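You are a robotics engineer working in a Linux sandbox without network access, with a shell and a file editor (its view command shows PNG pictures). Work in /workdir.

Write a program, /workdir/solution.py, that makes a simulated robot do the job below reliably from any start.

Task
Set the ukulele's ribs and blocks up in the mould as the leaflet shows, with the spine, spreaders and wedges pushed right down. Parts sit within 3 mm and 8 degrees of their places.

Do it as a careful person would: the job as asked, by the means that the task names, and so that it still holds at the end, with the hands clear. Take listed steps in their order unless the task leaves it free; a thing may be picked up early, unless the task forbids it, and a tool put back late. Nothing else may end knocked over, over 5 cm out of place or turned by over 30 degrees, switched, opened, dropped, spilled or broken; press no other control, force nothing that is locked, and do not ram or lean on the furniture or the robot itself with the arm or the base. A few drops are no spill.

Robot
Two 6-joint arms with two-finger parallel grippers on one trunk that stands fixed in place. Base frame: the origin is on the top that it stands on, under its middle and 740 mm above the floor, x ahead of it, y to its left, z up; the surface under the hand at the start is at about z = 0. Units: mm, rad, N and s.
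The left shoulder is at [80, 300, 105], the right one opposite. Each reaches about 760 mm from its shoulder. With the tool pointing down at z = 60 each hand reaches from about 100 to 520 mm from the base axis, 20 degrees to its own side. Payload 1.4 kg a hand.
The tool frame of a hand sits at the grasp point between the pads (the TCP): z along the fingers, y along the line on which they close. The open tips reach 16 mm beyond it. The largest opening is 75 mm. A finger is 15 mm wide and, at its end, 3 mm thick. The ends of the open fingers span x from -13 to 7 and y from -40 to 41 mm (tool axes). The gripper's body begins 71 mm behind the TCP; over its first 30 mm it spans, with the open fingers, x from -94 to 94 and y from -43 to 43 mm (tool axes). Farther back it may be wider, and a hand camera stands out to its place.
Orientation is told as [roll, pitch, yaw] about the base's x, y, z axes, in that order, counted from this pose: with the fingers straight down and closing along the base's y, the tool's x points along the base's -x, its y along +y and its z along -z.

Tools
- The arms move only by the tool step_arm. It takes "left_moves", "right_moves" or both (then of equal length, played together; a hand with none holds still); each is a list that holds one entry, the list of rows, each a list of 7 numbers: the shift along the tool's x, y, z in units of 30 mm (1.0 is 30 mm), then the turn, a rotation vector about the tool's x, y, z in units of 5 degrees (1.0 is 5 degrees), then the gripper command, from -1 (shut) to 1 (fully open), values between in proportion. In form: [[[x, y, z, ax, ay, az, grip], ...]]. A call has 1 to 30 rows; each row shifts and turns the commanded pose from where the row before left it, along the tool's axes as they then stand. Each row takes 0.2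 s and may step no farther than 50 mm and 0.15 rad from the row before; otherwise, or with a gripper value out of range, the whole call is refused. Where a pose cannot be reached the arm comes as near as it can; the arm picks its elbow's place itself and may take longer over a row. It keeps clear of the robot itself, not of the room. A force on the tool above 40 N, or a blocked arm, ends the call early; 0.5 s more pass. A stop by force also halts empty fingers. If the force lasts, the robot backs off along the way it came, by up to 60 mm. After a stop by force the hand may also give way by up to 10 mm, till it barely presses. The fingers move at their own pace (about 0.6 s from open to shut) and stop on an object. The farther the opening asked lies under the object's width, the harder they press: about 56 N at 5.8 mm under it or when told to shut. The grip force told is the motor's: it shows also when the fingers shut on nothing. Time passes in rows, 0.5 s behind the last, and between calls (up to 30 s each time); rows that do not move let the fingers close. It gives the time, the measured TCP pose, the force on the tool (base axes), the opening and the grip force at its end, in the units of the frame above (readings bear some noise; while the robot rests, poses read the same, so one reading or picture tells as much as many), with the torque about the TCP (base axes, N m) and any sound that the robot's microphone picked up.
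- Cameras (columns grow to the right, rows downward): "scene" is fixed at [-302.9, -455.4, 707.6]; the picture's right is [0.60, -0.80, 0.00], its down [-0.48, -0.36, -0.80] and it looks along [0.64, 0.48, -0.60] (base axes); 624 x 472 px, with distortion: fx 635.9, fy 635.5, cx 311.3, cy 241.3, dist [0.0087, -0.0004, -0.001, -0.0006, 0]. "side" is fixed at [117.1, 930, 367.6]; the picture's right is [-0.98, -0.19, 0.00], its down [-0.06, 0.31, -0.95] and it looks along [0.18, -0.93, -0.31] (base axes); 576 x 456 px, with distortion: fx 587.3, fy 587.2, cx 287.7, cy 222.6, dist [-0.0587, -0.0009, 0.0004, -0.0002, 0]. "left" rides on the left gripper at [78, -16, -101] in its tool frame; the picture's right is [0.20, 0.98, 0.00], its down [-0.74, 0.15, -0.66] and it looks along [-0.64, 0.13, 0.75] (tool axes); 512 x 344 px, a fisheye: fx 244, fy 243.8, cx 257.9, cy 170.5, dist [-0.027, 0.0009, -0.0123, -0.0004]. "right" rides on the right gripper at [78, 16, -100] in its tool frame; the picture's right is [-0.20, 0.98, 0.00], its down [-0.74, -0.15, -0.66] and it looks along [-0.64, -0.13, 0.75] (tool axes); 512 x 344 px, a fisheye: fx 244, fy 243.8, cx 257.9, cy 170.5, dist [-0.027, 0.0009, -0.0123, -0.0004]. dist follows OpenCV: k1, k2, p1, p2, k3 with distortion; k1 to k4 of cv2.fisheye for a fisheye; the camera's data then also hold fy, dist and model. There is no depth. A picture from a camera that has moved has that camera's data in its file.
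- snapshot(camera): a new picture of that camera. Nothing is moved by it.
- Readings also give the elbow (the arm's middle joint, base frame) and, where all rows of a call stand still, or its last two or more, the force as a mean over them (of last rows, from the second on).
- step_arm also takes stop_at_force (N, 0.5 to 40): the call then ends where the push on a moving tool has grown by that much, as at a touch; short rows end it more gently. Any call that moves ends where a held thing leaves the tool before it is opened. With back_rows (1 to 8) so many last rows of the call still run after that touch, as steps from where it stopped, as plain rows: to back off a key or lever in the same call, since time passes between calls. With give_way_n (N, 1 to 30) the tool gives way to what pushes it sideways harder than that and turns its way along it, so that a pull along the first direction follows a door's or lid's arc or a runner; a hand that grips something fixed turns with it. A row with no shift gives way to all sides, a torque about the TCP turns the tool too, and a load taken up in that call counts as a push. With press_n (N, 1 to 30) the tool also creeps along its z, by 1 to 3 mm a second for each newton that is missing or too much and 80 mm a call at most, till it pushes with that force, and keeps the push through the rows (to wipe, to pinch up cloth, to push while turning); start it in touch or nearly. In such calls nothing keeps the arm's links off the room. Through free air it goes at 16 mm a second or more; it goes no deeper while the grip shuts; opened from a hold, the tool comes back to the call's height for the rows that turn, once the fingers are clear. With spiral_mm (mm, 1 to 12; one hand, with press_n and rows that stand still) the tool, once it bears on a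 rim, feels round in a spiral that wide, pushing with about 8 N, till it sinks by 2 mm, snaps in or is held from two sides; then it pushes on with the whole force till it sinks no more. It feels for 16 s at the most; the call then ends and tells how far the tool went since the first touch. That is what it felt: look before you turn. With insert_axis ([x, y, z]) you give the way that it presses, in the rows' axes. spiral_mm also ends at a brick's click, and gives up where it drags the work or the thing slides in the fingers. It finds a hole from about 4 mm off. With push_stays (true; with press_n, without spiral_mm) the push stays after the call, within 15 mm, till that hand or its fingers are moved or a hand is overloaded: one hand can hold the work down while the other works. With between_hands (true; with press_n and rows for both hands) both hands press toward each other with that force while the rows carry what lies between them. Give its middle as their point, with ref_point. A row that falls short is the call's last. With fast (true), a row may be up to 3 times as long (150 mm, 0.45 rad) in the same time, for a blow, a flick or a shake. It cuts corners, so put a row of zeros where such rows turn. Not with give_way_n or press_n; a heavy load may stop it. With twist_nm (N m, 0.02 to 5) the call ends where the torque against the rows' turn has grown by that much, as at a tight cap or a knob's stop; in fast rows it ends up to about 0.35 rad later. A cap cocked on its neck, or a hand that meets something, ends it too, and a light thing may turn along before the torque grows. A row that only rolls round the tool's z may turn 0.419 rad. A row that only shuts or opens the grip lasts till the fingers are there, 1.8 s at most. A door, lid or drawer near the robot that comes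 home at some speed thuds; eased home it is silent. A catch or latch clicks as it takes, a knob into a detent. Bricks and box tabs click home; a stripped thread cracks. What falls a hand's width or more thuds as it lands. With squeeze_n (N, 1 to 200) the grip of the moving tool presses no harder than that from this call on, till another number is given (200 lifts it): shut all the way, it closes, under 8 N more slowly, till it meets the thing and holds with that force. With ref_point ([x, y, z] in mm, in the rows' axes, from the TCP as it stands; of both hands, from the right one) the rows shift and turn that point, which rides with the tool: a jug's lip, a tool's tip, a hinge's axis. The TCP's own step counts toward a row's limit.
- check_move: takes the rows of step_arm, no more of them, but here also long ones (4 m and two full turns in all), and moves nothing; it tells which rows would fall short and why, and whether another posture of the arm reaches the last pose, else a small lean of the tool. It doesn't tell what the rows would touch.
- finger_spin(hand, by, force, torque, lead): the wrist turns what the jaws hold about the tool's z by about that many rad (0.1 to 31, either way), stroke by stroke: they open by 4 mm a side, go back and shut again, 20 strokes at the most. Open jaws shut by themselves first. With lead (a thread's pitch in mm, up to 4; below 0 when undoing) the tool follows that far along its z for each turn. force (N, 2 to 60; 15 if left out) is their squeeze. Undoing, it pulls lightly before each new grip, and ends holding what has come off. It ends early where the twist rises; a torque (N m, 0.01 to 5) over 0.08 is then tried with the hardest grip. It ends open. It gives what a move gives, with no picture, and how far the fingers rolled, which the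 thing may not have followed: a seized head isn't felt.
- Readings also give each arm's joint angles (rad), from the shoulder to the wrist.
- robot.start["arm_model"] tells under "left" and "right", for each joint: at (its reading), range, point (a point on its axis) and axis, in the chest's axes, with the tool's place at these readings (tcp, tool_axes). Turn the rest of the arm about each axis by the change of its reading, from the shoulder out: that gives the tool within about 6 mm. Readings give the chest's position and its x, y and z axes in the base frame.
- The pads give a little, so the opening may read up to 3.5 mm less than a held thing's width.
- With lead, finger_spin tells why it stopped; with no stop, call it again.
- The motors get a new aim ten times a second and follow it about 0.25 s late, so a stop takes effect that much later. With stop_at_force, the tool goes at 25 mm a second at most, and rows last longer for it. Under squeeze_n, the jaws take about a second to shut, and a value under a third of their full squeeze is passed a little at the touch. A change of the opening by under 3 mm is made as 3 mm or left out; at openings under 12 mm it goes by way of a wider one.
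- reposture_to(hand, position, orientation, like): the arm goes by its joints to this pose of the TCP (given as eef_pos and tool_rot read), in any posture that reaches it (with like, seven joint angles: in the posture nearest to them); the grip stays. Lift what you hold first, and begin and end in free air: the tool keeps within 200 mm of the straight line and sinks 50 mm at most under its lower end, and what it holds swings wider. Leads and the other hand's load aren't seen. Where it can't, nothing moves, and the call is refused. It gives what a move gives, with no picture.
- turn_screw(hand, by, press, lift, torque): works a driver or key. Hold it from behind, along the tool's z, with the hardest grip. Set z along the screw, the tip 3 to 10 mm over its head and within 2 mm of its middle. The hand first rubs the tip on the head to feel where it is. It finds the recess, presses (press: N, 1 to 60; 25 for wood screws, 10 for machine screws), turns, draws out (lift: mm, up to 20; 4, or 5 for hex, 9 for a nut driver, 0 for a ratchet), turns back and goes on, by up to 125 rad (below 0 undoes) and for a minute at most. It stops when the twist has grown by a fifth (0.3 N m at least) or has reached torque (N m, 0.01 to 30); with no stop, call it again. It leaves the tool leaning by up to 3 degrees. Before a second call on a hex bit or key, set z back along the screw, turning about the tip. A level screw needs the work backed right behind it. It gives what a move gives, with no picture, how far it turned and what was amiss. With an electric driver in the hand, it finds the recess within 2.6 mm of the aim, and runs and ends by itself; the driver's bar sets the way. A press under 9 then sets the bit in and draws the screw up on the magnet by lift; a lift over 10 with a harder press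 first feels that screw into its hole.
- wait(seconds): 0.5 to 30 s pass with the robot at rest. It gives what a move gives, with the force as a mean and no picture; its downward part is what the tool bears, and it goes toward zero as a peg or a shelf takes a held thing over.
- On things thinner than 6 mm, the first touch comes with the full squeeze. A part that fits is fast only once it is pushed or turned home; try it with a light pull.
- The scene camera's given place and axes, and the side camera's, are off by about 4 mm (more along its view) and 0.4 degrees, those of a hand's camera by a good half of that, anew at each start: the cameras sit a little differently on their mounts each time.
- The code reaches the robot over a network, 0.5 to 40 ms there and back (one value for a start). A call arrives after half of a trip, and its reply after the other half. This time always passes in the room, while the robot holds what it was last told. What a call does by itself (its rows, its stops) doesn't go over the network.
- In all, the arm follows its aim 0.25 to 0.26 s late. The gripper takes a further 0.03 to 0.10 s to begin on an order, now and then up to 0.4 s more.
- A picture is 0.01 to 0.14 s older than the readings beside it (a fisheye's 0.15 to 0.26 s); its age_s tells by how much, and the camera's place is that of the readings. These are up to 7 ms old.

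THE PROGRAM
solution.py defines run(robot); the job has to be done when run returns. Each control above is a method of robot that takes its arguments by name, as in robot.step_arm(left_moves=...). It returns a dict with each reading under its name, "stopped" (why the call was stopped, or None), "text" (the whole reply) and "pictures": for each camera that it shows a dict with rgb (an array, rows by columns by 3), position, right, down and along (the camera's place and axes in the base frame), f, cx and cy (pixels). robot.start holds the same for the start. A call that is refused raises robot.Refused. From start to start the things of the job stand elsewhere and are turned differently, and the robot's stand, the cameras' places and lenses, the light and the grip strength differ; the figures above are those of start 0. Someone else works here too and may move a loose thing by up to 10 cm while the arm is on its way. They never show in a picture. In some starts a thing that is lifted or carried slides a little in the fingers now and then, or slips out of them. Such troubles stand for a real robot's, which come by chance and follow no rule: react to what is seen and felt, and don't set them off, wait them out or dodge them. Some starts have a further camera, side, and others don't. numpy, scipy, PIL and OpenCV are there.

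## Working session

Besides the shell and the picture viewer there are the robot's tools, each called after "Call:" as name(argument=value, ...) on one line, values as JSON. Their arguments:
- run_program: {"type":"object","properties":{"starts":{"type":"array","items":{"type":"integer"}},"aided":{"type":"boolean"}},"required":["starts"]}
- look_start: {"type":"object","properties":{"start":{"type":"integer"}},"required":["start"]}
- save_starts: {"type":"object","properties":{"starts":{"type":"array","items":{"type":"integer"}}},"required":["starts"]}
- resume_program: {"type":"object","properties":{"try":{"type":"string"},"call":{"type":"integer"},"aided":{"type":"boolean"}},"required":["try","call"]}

Start 0 reads:
t: 0.0
left_eef_pos: [398.5, 293.1, 115.7]
left_tool_rot: [-0.016, 0.0, 0.005]
left_wrist_force: [0.0, 0.3, 0.3]
left_wrist_torque: [0.0, -0.03, -0.03]
left_opening: 75.0
left_grip_force: 0.0
left_joint angles: [0.01, 0.431, 0.0, 1.335, 1.375, 1.555, 0.016]
left_elbow: [190.0, 299.1, 345.0]
right_eef_pos: [400.7, -293.6, 122.5]
right_tool_rot: [0.017, 0.002, -0.009]
right_wrist_force: [0.5, 0.6, -0.6]
right_wrist_torque: [0.0, -0.03, 0.01]
right_opening: 75.0
right_grip_force: 0.0
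right_joint angles: [0.009, 0.445, 0.0, 1.288, 1.408, 1.553, 0.017]
right_elbow: [193.9, -299.0, 343.1]
chest position: [0.1, 0.1, 105.0]
chest axes: [[1.0, 0.0, 0.0], [0.0, 1.0, 0.0], [0.0, 0.0, 1.0]]
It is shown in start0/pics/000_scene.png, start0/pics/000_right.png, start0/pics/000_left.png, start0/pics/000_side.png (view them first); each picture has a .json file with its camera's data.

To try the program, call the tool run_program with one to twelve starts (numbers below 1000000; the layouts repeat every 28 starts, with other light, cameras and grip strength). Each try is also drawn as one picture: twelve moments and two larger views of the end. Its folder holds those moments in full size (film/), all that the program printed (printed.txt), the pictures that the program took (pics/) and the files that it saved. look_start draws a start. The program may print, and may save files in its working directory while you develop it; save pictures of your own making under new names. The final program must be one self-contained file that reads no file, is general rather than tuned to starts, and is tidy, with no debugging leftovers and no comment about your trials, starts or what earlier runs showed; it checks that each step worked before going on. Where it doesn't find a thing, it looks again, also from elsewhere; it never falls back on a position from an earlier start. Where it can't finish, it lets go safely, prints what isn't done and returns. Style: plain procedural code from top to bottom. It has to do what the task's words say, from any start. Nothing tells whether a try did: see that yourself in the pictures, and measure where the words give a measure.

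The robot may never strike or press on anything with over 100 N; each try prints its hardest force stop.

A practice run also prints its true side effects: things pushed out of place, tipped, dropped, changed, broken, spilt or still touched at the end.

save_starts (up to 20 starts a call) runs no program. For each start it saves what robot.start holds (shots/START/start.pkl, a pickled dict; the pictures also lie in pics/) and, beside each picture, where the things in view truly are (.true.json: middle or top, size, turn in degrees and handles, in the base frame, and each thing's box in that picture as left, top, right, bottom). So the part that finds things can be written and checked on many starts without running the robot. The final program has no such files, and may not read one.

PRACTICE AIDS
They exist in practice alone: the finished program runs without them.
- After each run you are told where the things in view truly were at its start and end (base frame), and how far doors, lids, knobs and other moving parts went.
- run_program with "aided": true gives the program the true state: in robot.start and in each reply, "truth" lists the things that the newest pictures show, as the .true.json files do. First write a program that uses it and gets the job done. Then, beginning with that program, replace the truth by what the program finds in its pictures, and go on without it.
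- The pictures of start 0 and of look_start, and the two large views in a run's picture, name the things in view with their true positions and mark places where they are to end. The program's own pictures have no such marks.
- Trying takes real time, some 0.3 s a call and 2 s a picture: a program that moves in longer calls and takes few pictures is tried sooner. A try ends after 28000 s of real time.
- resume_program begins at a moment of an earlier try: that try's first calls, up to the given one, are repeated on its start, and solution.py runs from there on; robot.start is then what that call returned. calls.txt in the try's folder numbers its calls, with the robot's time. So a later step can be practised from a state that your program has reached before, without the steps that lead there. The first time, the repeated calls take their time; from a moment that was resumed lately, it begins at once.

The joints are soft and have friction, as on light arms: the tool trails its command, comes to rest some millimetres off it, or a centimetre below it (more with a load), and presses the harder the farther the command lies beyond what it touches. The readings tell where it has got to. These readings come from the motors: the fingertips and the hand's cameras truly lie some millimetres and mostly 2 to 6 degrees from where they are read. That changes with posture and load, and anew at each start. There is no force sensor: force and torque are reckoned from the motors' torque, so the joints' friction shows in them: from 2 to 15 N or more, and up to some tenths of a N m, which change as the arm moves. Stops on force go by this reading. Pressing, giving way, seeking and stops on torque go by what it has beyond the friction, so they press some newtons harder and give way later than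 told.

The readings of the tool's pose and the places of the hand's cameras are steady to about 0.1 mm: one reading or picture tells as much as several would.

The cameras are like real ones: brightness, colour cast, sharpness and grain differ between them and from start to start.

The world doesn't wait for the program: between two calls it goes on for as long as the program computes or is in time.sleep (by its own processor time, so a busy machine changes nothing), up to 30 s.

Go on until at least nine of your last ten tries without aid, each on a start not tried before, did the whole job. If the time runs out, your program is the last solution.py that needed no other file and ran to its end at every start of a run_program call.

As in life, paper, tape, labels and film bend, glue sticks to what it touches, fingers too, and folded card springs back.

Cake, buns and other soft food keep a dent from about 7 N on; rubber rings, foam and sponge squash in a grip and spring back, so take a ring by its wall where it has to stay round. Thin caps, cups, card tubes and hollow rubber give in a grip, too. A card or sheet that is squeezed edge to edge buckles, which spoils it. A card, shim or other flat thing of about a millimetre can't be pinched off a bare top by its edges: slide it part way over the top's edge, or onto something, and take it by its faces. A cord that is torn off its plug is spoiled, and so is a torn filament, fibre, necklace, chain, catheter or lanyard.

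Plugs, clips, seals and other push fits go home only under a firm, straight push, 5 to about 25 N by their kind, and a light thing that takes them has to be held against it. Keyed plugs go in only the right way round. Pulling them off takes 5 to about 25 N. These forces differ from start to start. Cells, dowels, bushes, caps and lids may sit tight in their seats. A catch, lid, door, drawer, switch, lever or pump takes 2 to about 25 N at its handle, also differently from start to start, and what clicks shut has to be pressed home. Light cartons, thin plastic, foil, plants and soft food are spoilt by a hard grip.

```bash
cd /workdir; ls -laR . | head -50; cat start0/pics/*.json; nproc; free -g; python3 -c "import cv2, scipy, numpy; print(cv2.__version__, scipy.__version__, numpy.__version__)"; pip list 2>/dev/null
```

```text
.:
total 16
drwxr-xr-x  4 agent agent 4096 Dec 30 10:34 .
drwxr-xr-x 22 root  root  4096 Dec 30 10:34 ..
drwxr-xr-x  2 agent agent 4096 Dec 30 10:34 pics
drwxr-xr-x  3 agent agent 4096 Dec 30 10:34 start0

./pics:
total 8
drwxr-xr-x 2 agent agent 4096 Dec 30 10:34 .
drwxr-xr-x 4 agent agent 4096 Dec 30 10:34 ..

./start0:
total 12
drwxr-xr-x 3 agent agent 4096 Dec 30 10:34 .
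drwxr-xr-x 4 agent agent 4096 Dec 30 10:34 ..
drwxr-xr-x 2 agent agent 4096 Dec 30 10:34 pics

./start0/pics:
total 1460
drwxr-xr-x 2 agent agent   4096 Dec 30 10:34 .
drwxr-xr-x 3 agent agent   4096 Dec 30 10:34 ..
-rw-r--r-- 1 agent agent    273 Jan  1  1970 000_left.json
-rw-r--r-- 1 agent agent 288983 Jan  1  1970 000_left.png
-rw-r--r-- 1 agent agent    274 Jan  1  1970 000_right.json
-rw-r--r-- 1 agent agent 221643 Jan  1  1970 000_right.png
-rw-r--r-- 1 agent agent    275 Jan  1  1970 000_scene.json
-rw-r--r-- 1 agent agent 519612 Jan  1  1970 000_scene.png
-rw-r--r-- 1 agent agent    271 Jan  1  1970 000_side.json
-rw-r--r-- 1 agent agent 431899 Jan  1  1970 000_side.png
{"position": [320.0, 278.1, 216.8], "right": [-0.2084, 0.9779, -0.0161], "down": [0.7374, 0.1679, 0.6542], "along": [0.6425, 0.1245, -0.7562], "f": 244.0, "cx": 257.9, "cy": 170.5, "fy": 243.8, "dist": [-0.027, 0.0009, -0.0123, -0.0004], "model": "fisheye", "age_s": 0.192}{"position": [322.2, -278.8, 223.0], "right": [0.2117, 0.9772, 0.0162], "down": [0.7381, -0.1707, 0.6527], "along": [0.6406, -0.1262, -0.7574], "f": 244.0, "cx": 257.9, "cy": 170.5, "fy": 243.8, "dist": [-0.027, 0.0009, -0.0123, -0.0004], "model": "fisheye", "age_s": 0.206}{"position": [-302.9, -455.4, 707.6], "right": [0.601, -0.7992, 0.0], "down": [-0.4825, -0.3628, -0.7972], "along": [0.6372, 0.4791, -0.6037], "f": 635.9, "cx": 311.3, "cy": 241.3, "fy": 635.5, "dist": [0.0087, -0.0004, -0.001, -0.0006, 0], "model": "radial", "age_s": 0.031}{"position": [117.1, 930.0, 367.6], "right": [-0.9811, -0.1937, 0.0], "down": [-0.0605, 0.3062, -0.95], "along": [0.184, -0.932, -0.3121], "f": 587.3, "cx": 287.7, "cy": 222.6, "fy": 587.2, "dist": [-0.0587, -0.0009, 0.0004, -0.0002, 0], "model": "radial", "age_s": 0.04}2
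               total        used        free      shared  buff/cache   available
Mem:               3           0           3           0           0           3
Swap:              0           0           0
4.12.0 1.16.1 2.3.5
```

View /workdir/start0/pics/000_scene.png

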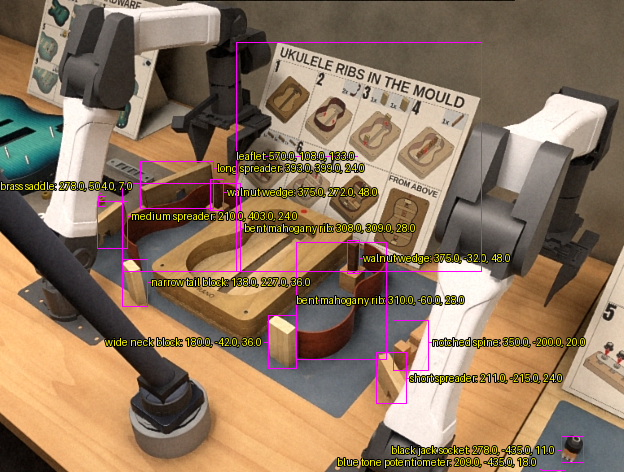

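View /workdir/start0/pics/000_right.png

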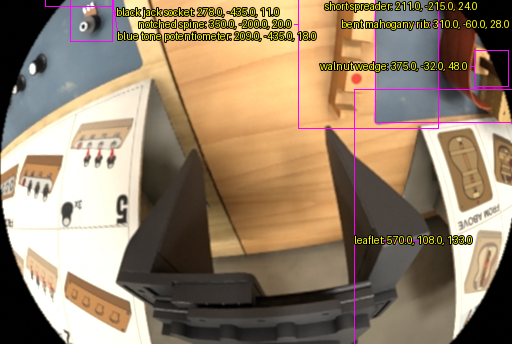

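View /workdir/start0/pics/000_left.png

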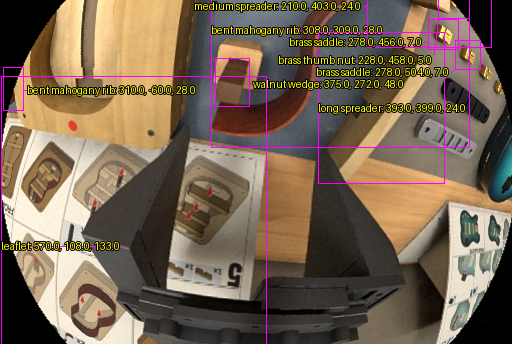

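View /workdir/start0/pics/000_side.png

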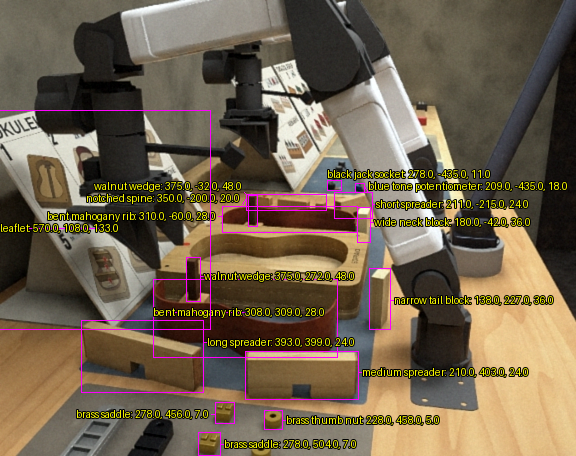

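Call:
save_starts(starts=[0,1,2,3,4,5,6,7,8,9,10,11,12,13])

```text
shots/0: start.pkl, pics/000_scene.true.json, pics/000_right.true.json, pics/000_left.true.json, pics/000_side.true.json
shots/1: start.pkl, pics/000_scene.true.json, pics/000_right.true.json, pics/000_left.true.json, pics/000_side.true.json
shots/2: start.pkl, pics/000_scene.true.json, pics/000_right.true.json, pics/000_left.true.json, pics/000_side.true.json
shots/3: start.pkl, pics/000_scene.true.json, pics/000_right.true.json, pics/000_left.true.json, pics/000_side.true.json
shots/4: start.pkl, pics/000_scene.true.json, pics/000_right.true.json, pics/000_left.true.json, pics/000_side.true.json
shots/5: start.pkl, pics/000_scene.true.json, pics/000_right.true.json, pics/000_left.true.json, pics/000_side.true.json
shots/6: start.pkl, pics/000_scene.true.json, pics/000_right.true.json, pics/000_left.true.json, pics/000_side.true.json
shots/7: start.pkl, pics/000_scene.true.json, pics/000_right.true.json, pics/000_left.true.json, pics/000_side.true.json
shots/8: start.pkl, pics/000_scene.true.json, pics/000_right.true.json, pics/000_left.true.json, pics/000_side.true.json
shots/9: start.pkl, pics/000_scene.true.json, pics/000_right.true.json, pics/000_left.true.json, pics/000_side.true.json
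shots/10: start.pkl, pics/000_scene.true.json, pics/000_right.true.json, pics/000_left.true.json, pics/000_side.true.json
shots/11: start.pkl, pics/000_scene.true.json, pics/000_right.true.json, pics/000_left.true.json, pics/000_side.true.json
shots/12: start.pkl, pics/000_scene.true.json, pics/000_right.true.json, pics/000_left.true.json, pics/000_side.true.json
shots/13: start.pkl, pics/000_scene.true.json, pics/000_right.true.json, pics/000_left.true.json, pics/000_side.true.json
```

Call:
save_starts(starts=[14,15,16,17,18,19,20,21,22,23,24,25,26,27])

```text
shots/14: start.pkl, pics/000_scene.true.json, pics/000_right.true.json, pics/000_left.true.json, pics/000_side.true.json
shots/15: start.pkl, pics/000_scene.true.json, pics/000_right.true.json, pics/000_left.true.json, pics/000_side.true.json
shots/16: start.pkl, pics/000_scene.true.json, pics/000_right.true.json, pics/000_left.true.json, pics/000_side.true.json
shots/17: start.pkl, pics/000_scene.true.json, pics/000_right.true.json, pics/000_left.true.json, pics/000_side.true.json
shots/18: start.pkl, pics/000_scene.true.json, pics/000_right.true.json, pics/000_left.true.json, pics/000_side.true.json
shots/19: start.pkl, pics/000_scene.true.json, pics/000_right.true.json, pics/000_left.true.json, pics/000_side.true.json
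shots/20: start.pkl, pics/000_scene.true.json, pics/000_right.true.json, pics/000_left.true.json, pics/000_side.true.json
shots/21: start.pkl, pics/000_scene.true.json, pics/000_right.true.json, pics/000_left.true.json, pics/000_side.true.json
shots/22: start.pkl, pics/000_scene.true.json, pics/000_right.true.json, pics/000_left.true.json, pics/000_side.true.json
shots/23: start.pkl, pics/000_scene.true.json, pics/000_right.true.json, pics/000_left.true.json, pics/000_side.true.json
shots/24: start.pkl, pics/000_scene.true.json, pics/000_right.true.json, pics/000_left.true.json, pics/000_side.true.json
shots/25: start.pkl, pics/000_scene.true.json, pics/000_right.true.json, pics/000_left.true.json, pics/000_side.true.json
shots/26: start.pkl, pics/000_scene.true.json, pics/000_right.true.json, pics/000_left.true.json, pics/000_side.true.json
shots/27: start.pkl, pics/000_scene.true.json, pics/000_right.true.json, pics/000_left.true.json, pics/000_side.true.json
```

```bash
cd /workdir; ls shots/0 shots/0/pics; cat shots/0/pics/000_scene.true.json; echo; python3 -c "
import pickle
d=pickle.load(open('shots/0/start.pkl','rb'))
for k,v in d.items():
    if k=='pictures':
        for c,p in v.items(): print(c,{a:(b if a!='rgb' else b.shape) for a,b in p.items()})
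    else: print(k,repr(v))
"
```

```text
shots/0:
pics
start.pkl

shots/0/pics:
000_left.json
000_left.png
000_left.true.json
000_right.json
000_right.png
000_right.true.json
000_scene.json
000_scene.png
000_scene.true.json
000_side.json
000_side.png
000_side.true.json
{"time_s": 0.0, "things": [{"name": "bent mahogany rib", "centre": [310.0, -60.0, 28.0], "size": [80.0, 236.0, 55.0], "yaw": -90.0, "tilt": 0, "foot_top_z": [0.0, 55.0], "box": [296, 242, 386, 359]}, {"name": "bent mahogany rib", "centre": [308.0, 309.0, 28.0], "size": [80.0, 236.0, 55.0], "yaw": 86.0, "tilt": 180, "foot_top_z": [0.0, 55.0], "box": [122, 183, 240, 271]}, {"name": "wide neck block", "centre": [180.0, -42.0, 36.0], "size": [38.0, 18.0, 72.0], "yaw": -94.0, "tilt": 0, "foot_top_z": [0.0, 72.0], "box": [268, 315, 296, 368]}, {"name": "narrow tail block", "centre": [138.0, 227.0, 36.0], "size": [30.0, 16.0, 72.0], "yaw": -104.0, "tilt": 0, "foot_top_z": [0.0, 72.0], "box": [122, 259, 147, 306]}, {"name": "notched spine", "centre": [350.0, -200.0, 20.0], "size": [171.0, 18.0, 40.0], "yaw": -11.0, "tilt": 0, "foot_top_z": [0.0, 40.0], "box": [393, 320, 428, 370]}, {"name": "long spreader", "centre": [393.0, 399.0, 24.0], "size": [152.0, 16.0, 47.0], "yaw": 168.0, "tilt": 0, "foot_top_z": [0.0, 47.0], "box": [140, 161, 213, 208]}, {"name": "short spreader", "centre": [211.0, -215.0, 24.0], "size": [98.0, 16.0, 47.0], "yaw": -125.0, "tilt": 0, "foot_top_z": [0.0, 47.0], "box": [376, 352, 406, 403]}, {"name": "medium spreader", "centre": [210.0, 403.0, 24.0], "size": [116.0, 16.0, 47.0], "yaw": 11.0, "tilt": 0, "foot_top_z": [0.0, 47.0], "box": [97, 201, 127, 248]}, {"name": "walnut wedge", "centre": [375.0, -32.0, 48.0], "size": [12.0, 14.0, 87.0], "yaw": 0.0, "tilt": 0, "foot_top_z": [4.0, 91.0],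 "box": [347, 240, 359, 273]}, {"name": "walnut wedge", "centre": [375.0, 272.0, 48.0], "size": [12.0, 14.0, 87.0], "yaw": 0.0, "tilt": 0, "foot_top_z": [4.0, 91.0], "box": [210, 179, 223, 210]}, {"name": "black jack socket", "centre": [278.0, -435.0, 11.0], "size": [20.0, 33.0, 21.0], "yaw": -90.0, "tilt": 0, "foot_top_z": [0.0, 21.0], "box": [561, 436, 583, 462]}, {"name": "brass saddle", "centre": [278.0, 456.0, 7.0], "size": [18.0, 15.0, 14.0], "yaw": -90.0, "tilt": 0, "foot_top_z": [0.0, 14.0]}, {"name": "leaflet", "centre": [570.0, 108.0, 133.0], "size": [420.0, 193.0, 265.0], "yaw": -89.0, "tilt": 0, "foot_top_z": [0.0, 265.0], "box": [236, 42, 481, 271]}, {"name": "blue tone potentiometer", "centre": [209.0, -435.0, 18.0], "size": [24.0, 35.0, 36.0], "yaw": -90.0, "tilt": 0, "foot_top_z": [0.0, 36.0], "box": [543, 470, 565, 482]}, {"name": "brass thumb nut", "centre": [228.0, 458.0, 5.0], "size": [18.0, 17.0, 10.0], "yaw": -90.0, "tilt": 0, "foot_top_z": [0.0, 10.0]}, {"name": "brass saddle", "centre": [278.0, 504.0, 7.0], "size": [18.0, 15.0, 14.0], "yaw": -90.0, "tilt": 0, "foot_top_z": [0.0, 14.0], "box": [98, 196, 105, 206]}]}
stopped None
text 't: 0.0\nleft_eef_pos: [398.5, 293.1, 115.7]\nleft_tool_rot: [-0.016, 0.0, 0.005]\nleft_wrist_force: [0.0, 0.3, 0.3]\nleft_wrist_torque: [0.0, -0.03, -0.03]\nleft_opening: 75.0\nleft_grip_force: 0.0\nleft_joint angles: [0.01, 0.431, 0.0, 1.335, 1.375, 1.555, 0.016]\nleft_elbow: [190.0, 299.1, 345.0]\nright_eef_pos: [400.7, -293.6, 122.5]\nright_tool_rot: [0.017, 0.002, -0.009]\nright_wrist_force: [0.5, 0.6, -0.6]\nright_wrist_torque: [0.0, -0.03, 0.01]\nright_opening: 75.0\nright_grip_force: 0.0\nright_joint angles: [0.009, 0.445, 0.0, 1.288, 1.408, 1.553, 0.017]\nright_elbow: [193.9, -299.0, 343.1]\nchest position: [0.1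, 0.1, 105.0]\nchest axes: [[1.0, 0.0, 0.0], [0.0, 1.0, 0.0], [0.0, 0.0, 1.0]]'
t 0.0
left_eef_pos [398.5, 293.1, 115.7]
left_tool_rot [-0.016, 0.0, 0.005]
left_wrist_force [0.0, 0.3, 0.3]
left_wrist_torque [0.0, -0.03, -0.03]
left_opening 75.0
left_grip_force 0.0
left_joint angles [0.01, 0.431, 0.0, 1.335, 1.375, 1.555, 0.016]
left_elbow [190.0, 299.1, 345.0]
right_eef_pos [400.7, -293.6, 122.5]
right_tool_rot [0.017, 0.002, -0.009]
right_wrist_force [0.5, 0.6, -0.6]
right_wrist_torque [0.0, -0.03, 0.01]
right_opening 75.0
right_grip_force 0.0
right_joint angles [0.009, 0.445, 0.0, 1.288, 1.408, 1.553, 0.017]
right_elbow [193.9, -299.0, 343.1]
chest position [0.1, 0.1, 105.0]
chest axes [[1.0, 0.0, 0.0], [0.0, 1.0, 0.0], [0.0, 0.0, 1.0]]
scene {'position': array([-302.9, -455.4,  707.6]), 'right': array([ 0.601 , -0.7992,  0.    ]), 'down': array([-0.4825, -0.3628, -0.7972]), 'along': array([ 0.6372,  0.4791, -0.6037]), 'f': 635.9, 'cx': 311.3, 'cy': 241.3, 'fy': 635.5, 'dist': array([ 0.0087, -0.0004, -0.001 , -0.0006,  0.    ]), 'model': 'radial', 'age_s': 0.031, 'rgb': (472, 624, 3)}
right {'position': array([ 322.2, -278.8,  223. ]), 'right': array([0.2117, 0.9772, 0.0162]), 'down': array([ 0.7381, -0.1707,  0.6527]), 'along': array([ 0.6406, -0.1262, -0.7574]), 'f': 244.0, 'cx': 257.9, 'cy': 170.5, 'fy': 243.8, 'dist': array([-0.027 ,  0.0009, -0.0123, -0.0004]), 'model': 'fisheye', 'age_s': 0.206, 'rgb': (344, 512, 3)}
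left {'position': array([320. , 278.1, 216.8]), 'right': array([-0.2084,  0.9779, -0.0161]), 'down': array([0.7374, 0.1679, 0.6542]), 'along': array([ 0.6425,  0.1245, -0.7562]), 'f': 244.0, 'cx': 257.9, 'cy': 170.5, 'fy': 243.8, 'dist': array([-0.027 ,  0.0009, -0.0123, -0.0004]), 'model': 'fisheye', 'age_s': 0.192, 'rgb': (344, 512, 3)}
side {'position': array([117.1, 930. , 367.6]), 'right': array([-0.9811, -0.1937,  0.    ]), 'down': array([-0.0605,  0.3062, -0.95  ]), 'along': array([ 0.184 , -0.932 , -0.3121]), 'f': 587.3, 'cx': 287.7, 'cy': 222.6, 'fy': 587.2, 'dist': array([-0.0587, -0.0009,  0.0004, -0.0002,  0.    ]), 'model': 'radial', 'age_s': 0.04, 'rgb': (456, 576, 3)}
arm_model {'left': {'at': [0.0103, 0.43179, 0.0, 1.33448, 1.37462, 1.55422, 0.01606], 'range': [[-2.58309, 3.01942], [-1.53589, 2.05949], [0.0, 0.0], [0.03491, 3.05433], [-1.53589, 1.53589], [0.03491, 3.10669], [-2.05949, 2.05949]], 'point': [[60.0, 300.0, -40.9], [80.0, 299.8, 0.0], [80.0, 299.8, 0.0], [190.5, 298.6, 239.8], [442.5, 296.1, 251.1], [482.0, 295.7, 177.1], [442.5, 295.5, 141.8]], 'axis': [[0.0, 0.0, -1.0], [0.0102, 0.9999, 0.0], [0.0, 0.0, 0.0], [0.0102, 0.9999, 0.0], [0.0102, 0.9999, 0.0], [0.9999, -0.0102, 0.0007], [-0.0005, 0.0166, 0.9999]], 'slides': [False, False, False, False, False, False, False], 'tcp': [398.6, 293.1, 10.8], 'tool_axes': [[-1.0, -0.0058, -0.0004], [-0.0058, 0.9998, -0.0166], [0.0005, -0.0166, -0.9999]]}, 'right': {'at': [0.00855, 0.44488, 0.0, 1.28875, 1.40883, 1.55404, 0.01728], 'range': [[-2.58309, 3.01942], [-1.53589, 2.05949], [0.0, 0.0], [0.03491, 3.05433], [-1.53589, 1.53589], [0.03491, 3.10669], [-2.05949, 2.05949]], 'point': [[60.0, -300.0, -40.9], [80.0, -299.8, 0.0], [80.0, -299.8, 0.0], [193.6, -298.8, 238.3], [445.1, -296.7, 257.8], [484.5,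 -296.4, 183.8], [445.0, -296.1, 148.5]], 'axis': [[0.0, 0.0, 1.0], [-0.0085, 1.0, 0.0], [0.0, 0.0, 0.0], [-0.0085, 1.0, 0.0], [-0.0085, 1.0, 0.0], [-1.0, -0.0085, 0.001], [-0.0011, 0.0167, -0.9999]], 'slides': [False, False, False, False, False, False, False], 'tcp': [400.8, -293.6, 17.6], 'tool_axes': [[-1.0, 0.0087, 0.0013], [0.0088, 0.9998, 0.0167], [-0.0011, 0.0167, -0.9999]]}}
```

```bash
cd /workdir; mkdir -p v; python3 -c "
import cv2
im=cv2.imread('shots/0/pics/000_scene.png')
cv2.imwrite('v/a.png',cv2.resize(im[30:430,80:500],None,fx=3.4,fy=3.4,interpolation=cv2.INTER_CUBIC))
"
```

```text
(no output)
```

View /workdir/v/a.png

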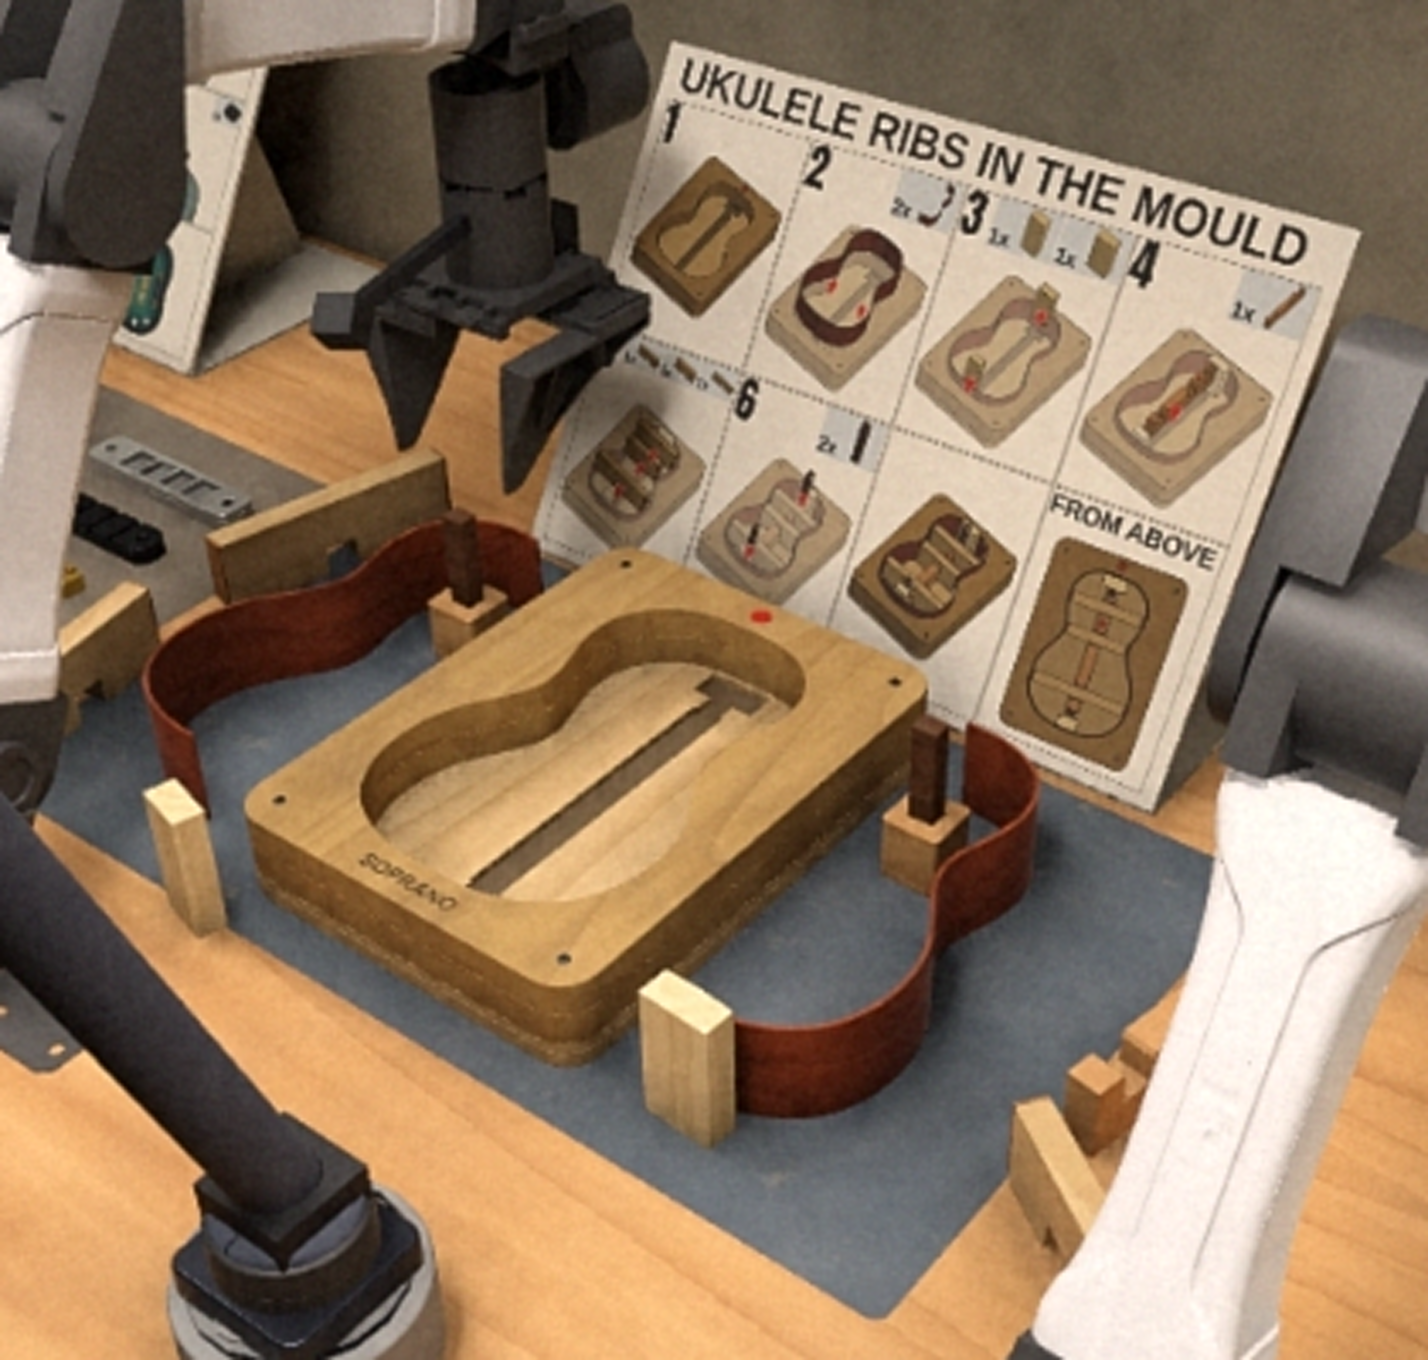

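```bash
cd /workdir; python3 -c "
import cv2,numpy as np
for g in range(5):
    ims=[cv2.imread(f'shots/{s}/pics/000_scene.png') for s in range(g*6,min(28,g*6+6))]
    print([i.shape for i in ims])
    ims=[cv2.resize(i,(624,472)) for i in ims]
    while len(ims)<6: ims.append(ims[0]*0)
    cv2.imwrite(f'v/m{g}.png',np.vstack([np.hstack(ims[:3]),np.hstack(ims[3:])]))
"
python3 -c "
import json,glob
for s in range(28):
    seen={}
    for f in sorted(glob.glob(f'shots/{s}/pics/*.true.json')):
        for t in json.load(open(f))['things']:
            seen[(t['name'],tuple(t['centre']))]=t
    print(s,' | '.join(f\"{t['name'].split()[0][:4]}{t['name'].split()[-1][:3]} {int(t['centre'][0])},{int(t['centre'][1])},{int(t['yaw'])}{'T' if t['tilt'] else ''}\" for k,t in sorted(seen.items()) if any(w in k[0] for w in ['rib','block','spine','spreader','wedge','leaflet','mould'])))
"

```

```text
[(472, 624, 3), (472, 624, 3), (472, 624, 3), (472, 624, 3), (472, 624, 3), (472, 624, 3)]
[(472, 624, 3), (472, 624, 3), (472, 624, 3), (472, 624, 3), (472, 624, 3), (472, 624, 3)]
[(472, 624, 3), (472, 624, 3), (472, 624, 3), (472, 624, 3), (472, 624, 3), (472, 624, 3)]
[(472, 624, 3), (472, 624, 3), (472, 624, 3), (472, 624, 3), (472, 624, 3), (472, 624, 3)]
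[(472, 624, 3), (472, 624, 3), (472, 624, 3), (472, 624, 3)]
0 bentrib 308,309,86T | bentrib 310,-60,-90 | leaflea 570,108,-89 | longspr 393,399,168 | medispr 210,403,11 | narrblo 138,227,-104 | notcspi 350,-200,-11 | shorspr 211,-215,-125 | walnwed 375,-32,0 | walnwed 375,272,0 | wideblo 180,-42,-94
1 bentrib 360,150,90T | bentrib 366,-214,-90 | longspr 392,243,-24 | medispr 163,131,15 | narrblo 199,69,174 | notcspi 433,-390,-70 | shorspr 256,-395,-95 | walnwed 425,-182,0 | walnwed 425,122,0 | wideblo 208,-238,95
2 bentrib 310,-160,-90 | bentrib 310,200,90T | longspr 379,308,-31 | medispr 211,294,-9 | narrblo 123,49,175 | notcspi 368,-305,80 | shorspr 101,-144,98 | walnwed 375,-132,0 | walnwed 375,172,0 | wideblo 155,-135,-117
3 bentrib 351,-421,-89 | bentrib 360,-50,90T | longspr 556,35,-173 | medispr 200,69,-33 | narrblo 104,-100,137 | notcspi 307,-558,7 | shorspr 162,-469,-20 | walnwed 425,-382,0 | walnwed 425,-78,0 | wideblo 283,-384,-115
4 bentrib 310,200,90T | bentrib 314,-175,-85 | longspr 507,310,-157 | medispr 95,164,-12 | narrblo 233,166,-112 | notcspi 330,-351,141 | shorspr 101,-166,-14 | walnwed 375,-132,0 | walnwed 375,172,0 | wideblo 126,-51,-66
5 bentrib 364,-218,-90 | bentrib 367,155,88T | longspr 339,247,19 | medispr 145,207,-155 | narrblo 172,83,-106 | notcspi 439,-401,36 | shorspr 260,-322,-138 | walnwed 425,-182,0 | walnwed 425,122,0 | wideblo 291,-182,-85
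6 bentrib 360,-60,-90 | bentrib 360,300,90T | longspr 491,414,26 | medispr 310,376,179 | narrblo 157,266,157 | notcspi 386,-212,-159 | shorspr 170,-175,99 | walnwed 425,-32,0 | walnwed 425,272,0 | wideblo 215,-29,-76
7 bentrib 360,300,90T | bentrib 366,-106,-91 | longspr 359,375,-6 | medispr 178,462,-79 | narrblo 152,313,-24 | notcspi 363,-184,4 | shorspr 143,-127,-18 | walnwed 425,-32,0 | walnwed 425,272,0 | wideblo 270,-35,-81
8 bentrib 360,-310,-90 | bentrib 360,50,90T | longspr 409,134,-177 | medispr 141,120,-18 | narrblo 290,126,103 | notcspi 348,-485,95 | shorspr 191,-413,164 | walnwed 425,-282,0 | walnwed 425,22,0 | wideblo 283,-279,-72
9 bentrib 360,-60,-90 | bentrib 364,315,86T | longspr 458,397,178 | medispr 235,444,87 | narrblo 139,256,-51 | notcspi 351,-171,-18 | shorspr 115,-151,-44 | walnwed 425,-32,0 | walnwed 425,272,0 | wideblo 171,93,-73
10 bentrib 360,-310,-90 | bentrib 360,50,90T | longspr 489,172,166 | medispr 154,146,-56 | narrblo 219,12,-69 | notcspi 469,-469,114 | shorspr 321,-416,-124 | walnwed 425,-282,0 | walnwed 425,22,0 | wideblo 172,-204,-82
11 bentrib 360,-60,-90 | bentrib 360,300,90T | longspr 459,416,20 | medispr 294,395,-22 | narrblo 160,191,-110 | notcspi 398,-212,-123 | shorspr 213,-204,173 | walnwed 425,-32,0 | walnwed 425,272,0 | wideblo 233,-54,-86
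12 bentrib 357,264,85T | bentrib 360,-110,-90 | longspr 435,354,5 | medispr 191,410,69 | narrblo 79,135,99 | notcspi 440,-242,146 | shorspr 166,-178,-119 | walnwed 425,-82,0 | walnwed 425,222,0 | wideblo 266,-86,-93
13 bentrib 349,-63,-89 | bentrib 360,300,90T | leaflea 632,166,-90 | longspr 444,401,20 | medispr 154,409,36 | narrblo 161,228,-127 | notcspi 502,-151,-1 | shorspr 160,-149,-104 | walnwed 425,-32,0 | walnwed 425,272,0 | wideblo 343,-34,-79
14 bentrib 310,300,90T | bentrib 318,-90,-88 | leaflea 575,134,-90 | longspr 375,413,-19 | medispr 188,388,-11 | narrblo 125,167,-85 | notcspi 502,-217,-91 | shorspr 189,-212,-39 | walnwed 375,-32,0 | walnwed 375,272,0 | wideblo 329,-26,-88
15 bentrib 260,-139,-100 | bentrib 260,250,90T | leaflea 534,70,-90 | longspr 276,327,-173 | medispr -61,213,69 | narrblo 247,211,-89 | notcspi 292,-263,24 | shorspr 14,-96,39 | walnwed 325,-82,0 | walnwed 325,222,0 | wideblo 239,-81,-59
16 bentrib 360,300,90T | bentrib 361,-94,-97 | longspr 440,394,0 | medispr 248,394,-1 | narrblo 139,179,7 | notcspi 429,-207,0 | shorspr 133,-171,165 | walnwed 425,-32,0 | walnwed 425,272,0 | wideblo 387,-37,-79
17 bentrib 360,-60,-90 | bentrib 360,300,90T | longspr 489,396,-3 | medispr 209,388,-16 | narrblo 313,399,-1 | notcspi 439,-179,-5 | shorspr 103,-63,152 | walnwed 425,-32,0 | walnwed 425,272,0 | wideblo 372,-96,-109
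18 bentrib 356,-123,-86 | bentrib 375,279,82T | longspr 446,377,-3 | medispr 153,378,-87 | narrblo 114,224,83 | notcspi 436,-289,-80 | shorspr 94,-80,-58 | walnwed 425,-82,0 | walnwed 425,222,0 | wideblo 170,20,-73
19 bentrib 360,-210,-90 | bentrib 360,150,90T | longspr 431,257,-144 | medispr 56,133,-152 | narrblo 145,-6,-126 | notcspi 465,-326,-142 | shorspr 188,-358,-33 | walnwed 425,-182,0 | walnwed 425,122,0 | wideblo 300,-178,-103
20 bentrib 360,-110,-90 | bentrib 365,263,91T | longspr 473,353,-12 | medispr 233,332,1 | narrblo 147,155,-96 | notcspi 512,-209,170 | shorspr 158,-218,-74 | walnwed 425,-82,0 | walnwed 425,222,0 | wideblo 352,-85,-106
21 bentrib 341,262,89T | bentrib 360,-110,-90 | longspr 302,345,-5 | medispr 163,215,-79 | narrblo 339,228,-89 | notcspi 364,-256,131 | shorspr 96,-141,113 | walnwed 425,-82,0 | walnwed 425,222,0 | wideblo 181,-87,179
22 bentrib 345,259,86T | bentrib 360,-110,-90 | longspr 463,381,-165 | medispr 177,380,86 | narrblo 310,218,-58 | notcspi 366,-299,59 | shorspr 225,-218,67 | walnwed 425,-82,0 | walnwed 425,222,0 | wideblo 348,-81,-115
23 bentrib 360,-110,-90 | bentrib 360,250,90T | longspr 546,377,17 | medispr 305,337,21 | narrblo 285,228,-74 | notcspi 433,-245,131 | shorspr 179,-200,142 | walnwed 425,-82,0 | walnwed 425,222,0 | wideblo 260,-81,-100
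24 bentrib 360,-110,-90 | bentrib 360,250,90T | longspr 422,359,30 | medispr 198,366,52 | narrblo 89,156,156 | notcspi 384,-217,160 | shorspr 187,-200,-93 | walnwed 425,-82,0 | walnwed 425,222,0 | wideblo 217,-97,-124
25 bentrib 360,-110,-90 | bentrib 360,250,90T | longspr 505,369,171 | medispr 274,354,10 | narrblo 228,227,-85 | notcspi 387,-258,-131 | shorspr 184,-206,32 | walnwed 425,-82,0 | walnwed 425,222,0 | wideblo 276,-77,-95
26 bentrib 360,150,90T | bentrib 371,-222,-85 | longspr 468,256,7 | medispr 199,255,4 | narrblo 108,123,-26 | notcspi 427,-333,-20 | shorspr 267,-311,164 | walnwed 425,-182,0 | walnwed 425,122,0 | wideblo 261,-188,-66
27 bentrib 358,55,91T | bentrib 360,-310,-90 | longspr 432,139,1 | medispr 163,69,29 | narrblo 149,-29,112 | notcspi 444,-432,140 | shorspr 154,-434,-97 | walnwed 425,-282,0 | walnwed 425,22,0 | wideblo 295,-282,-88
```

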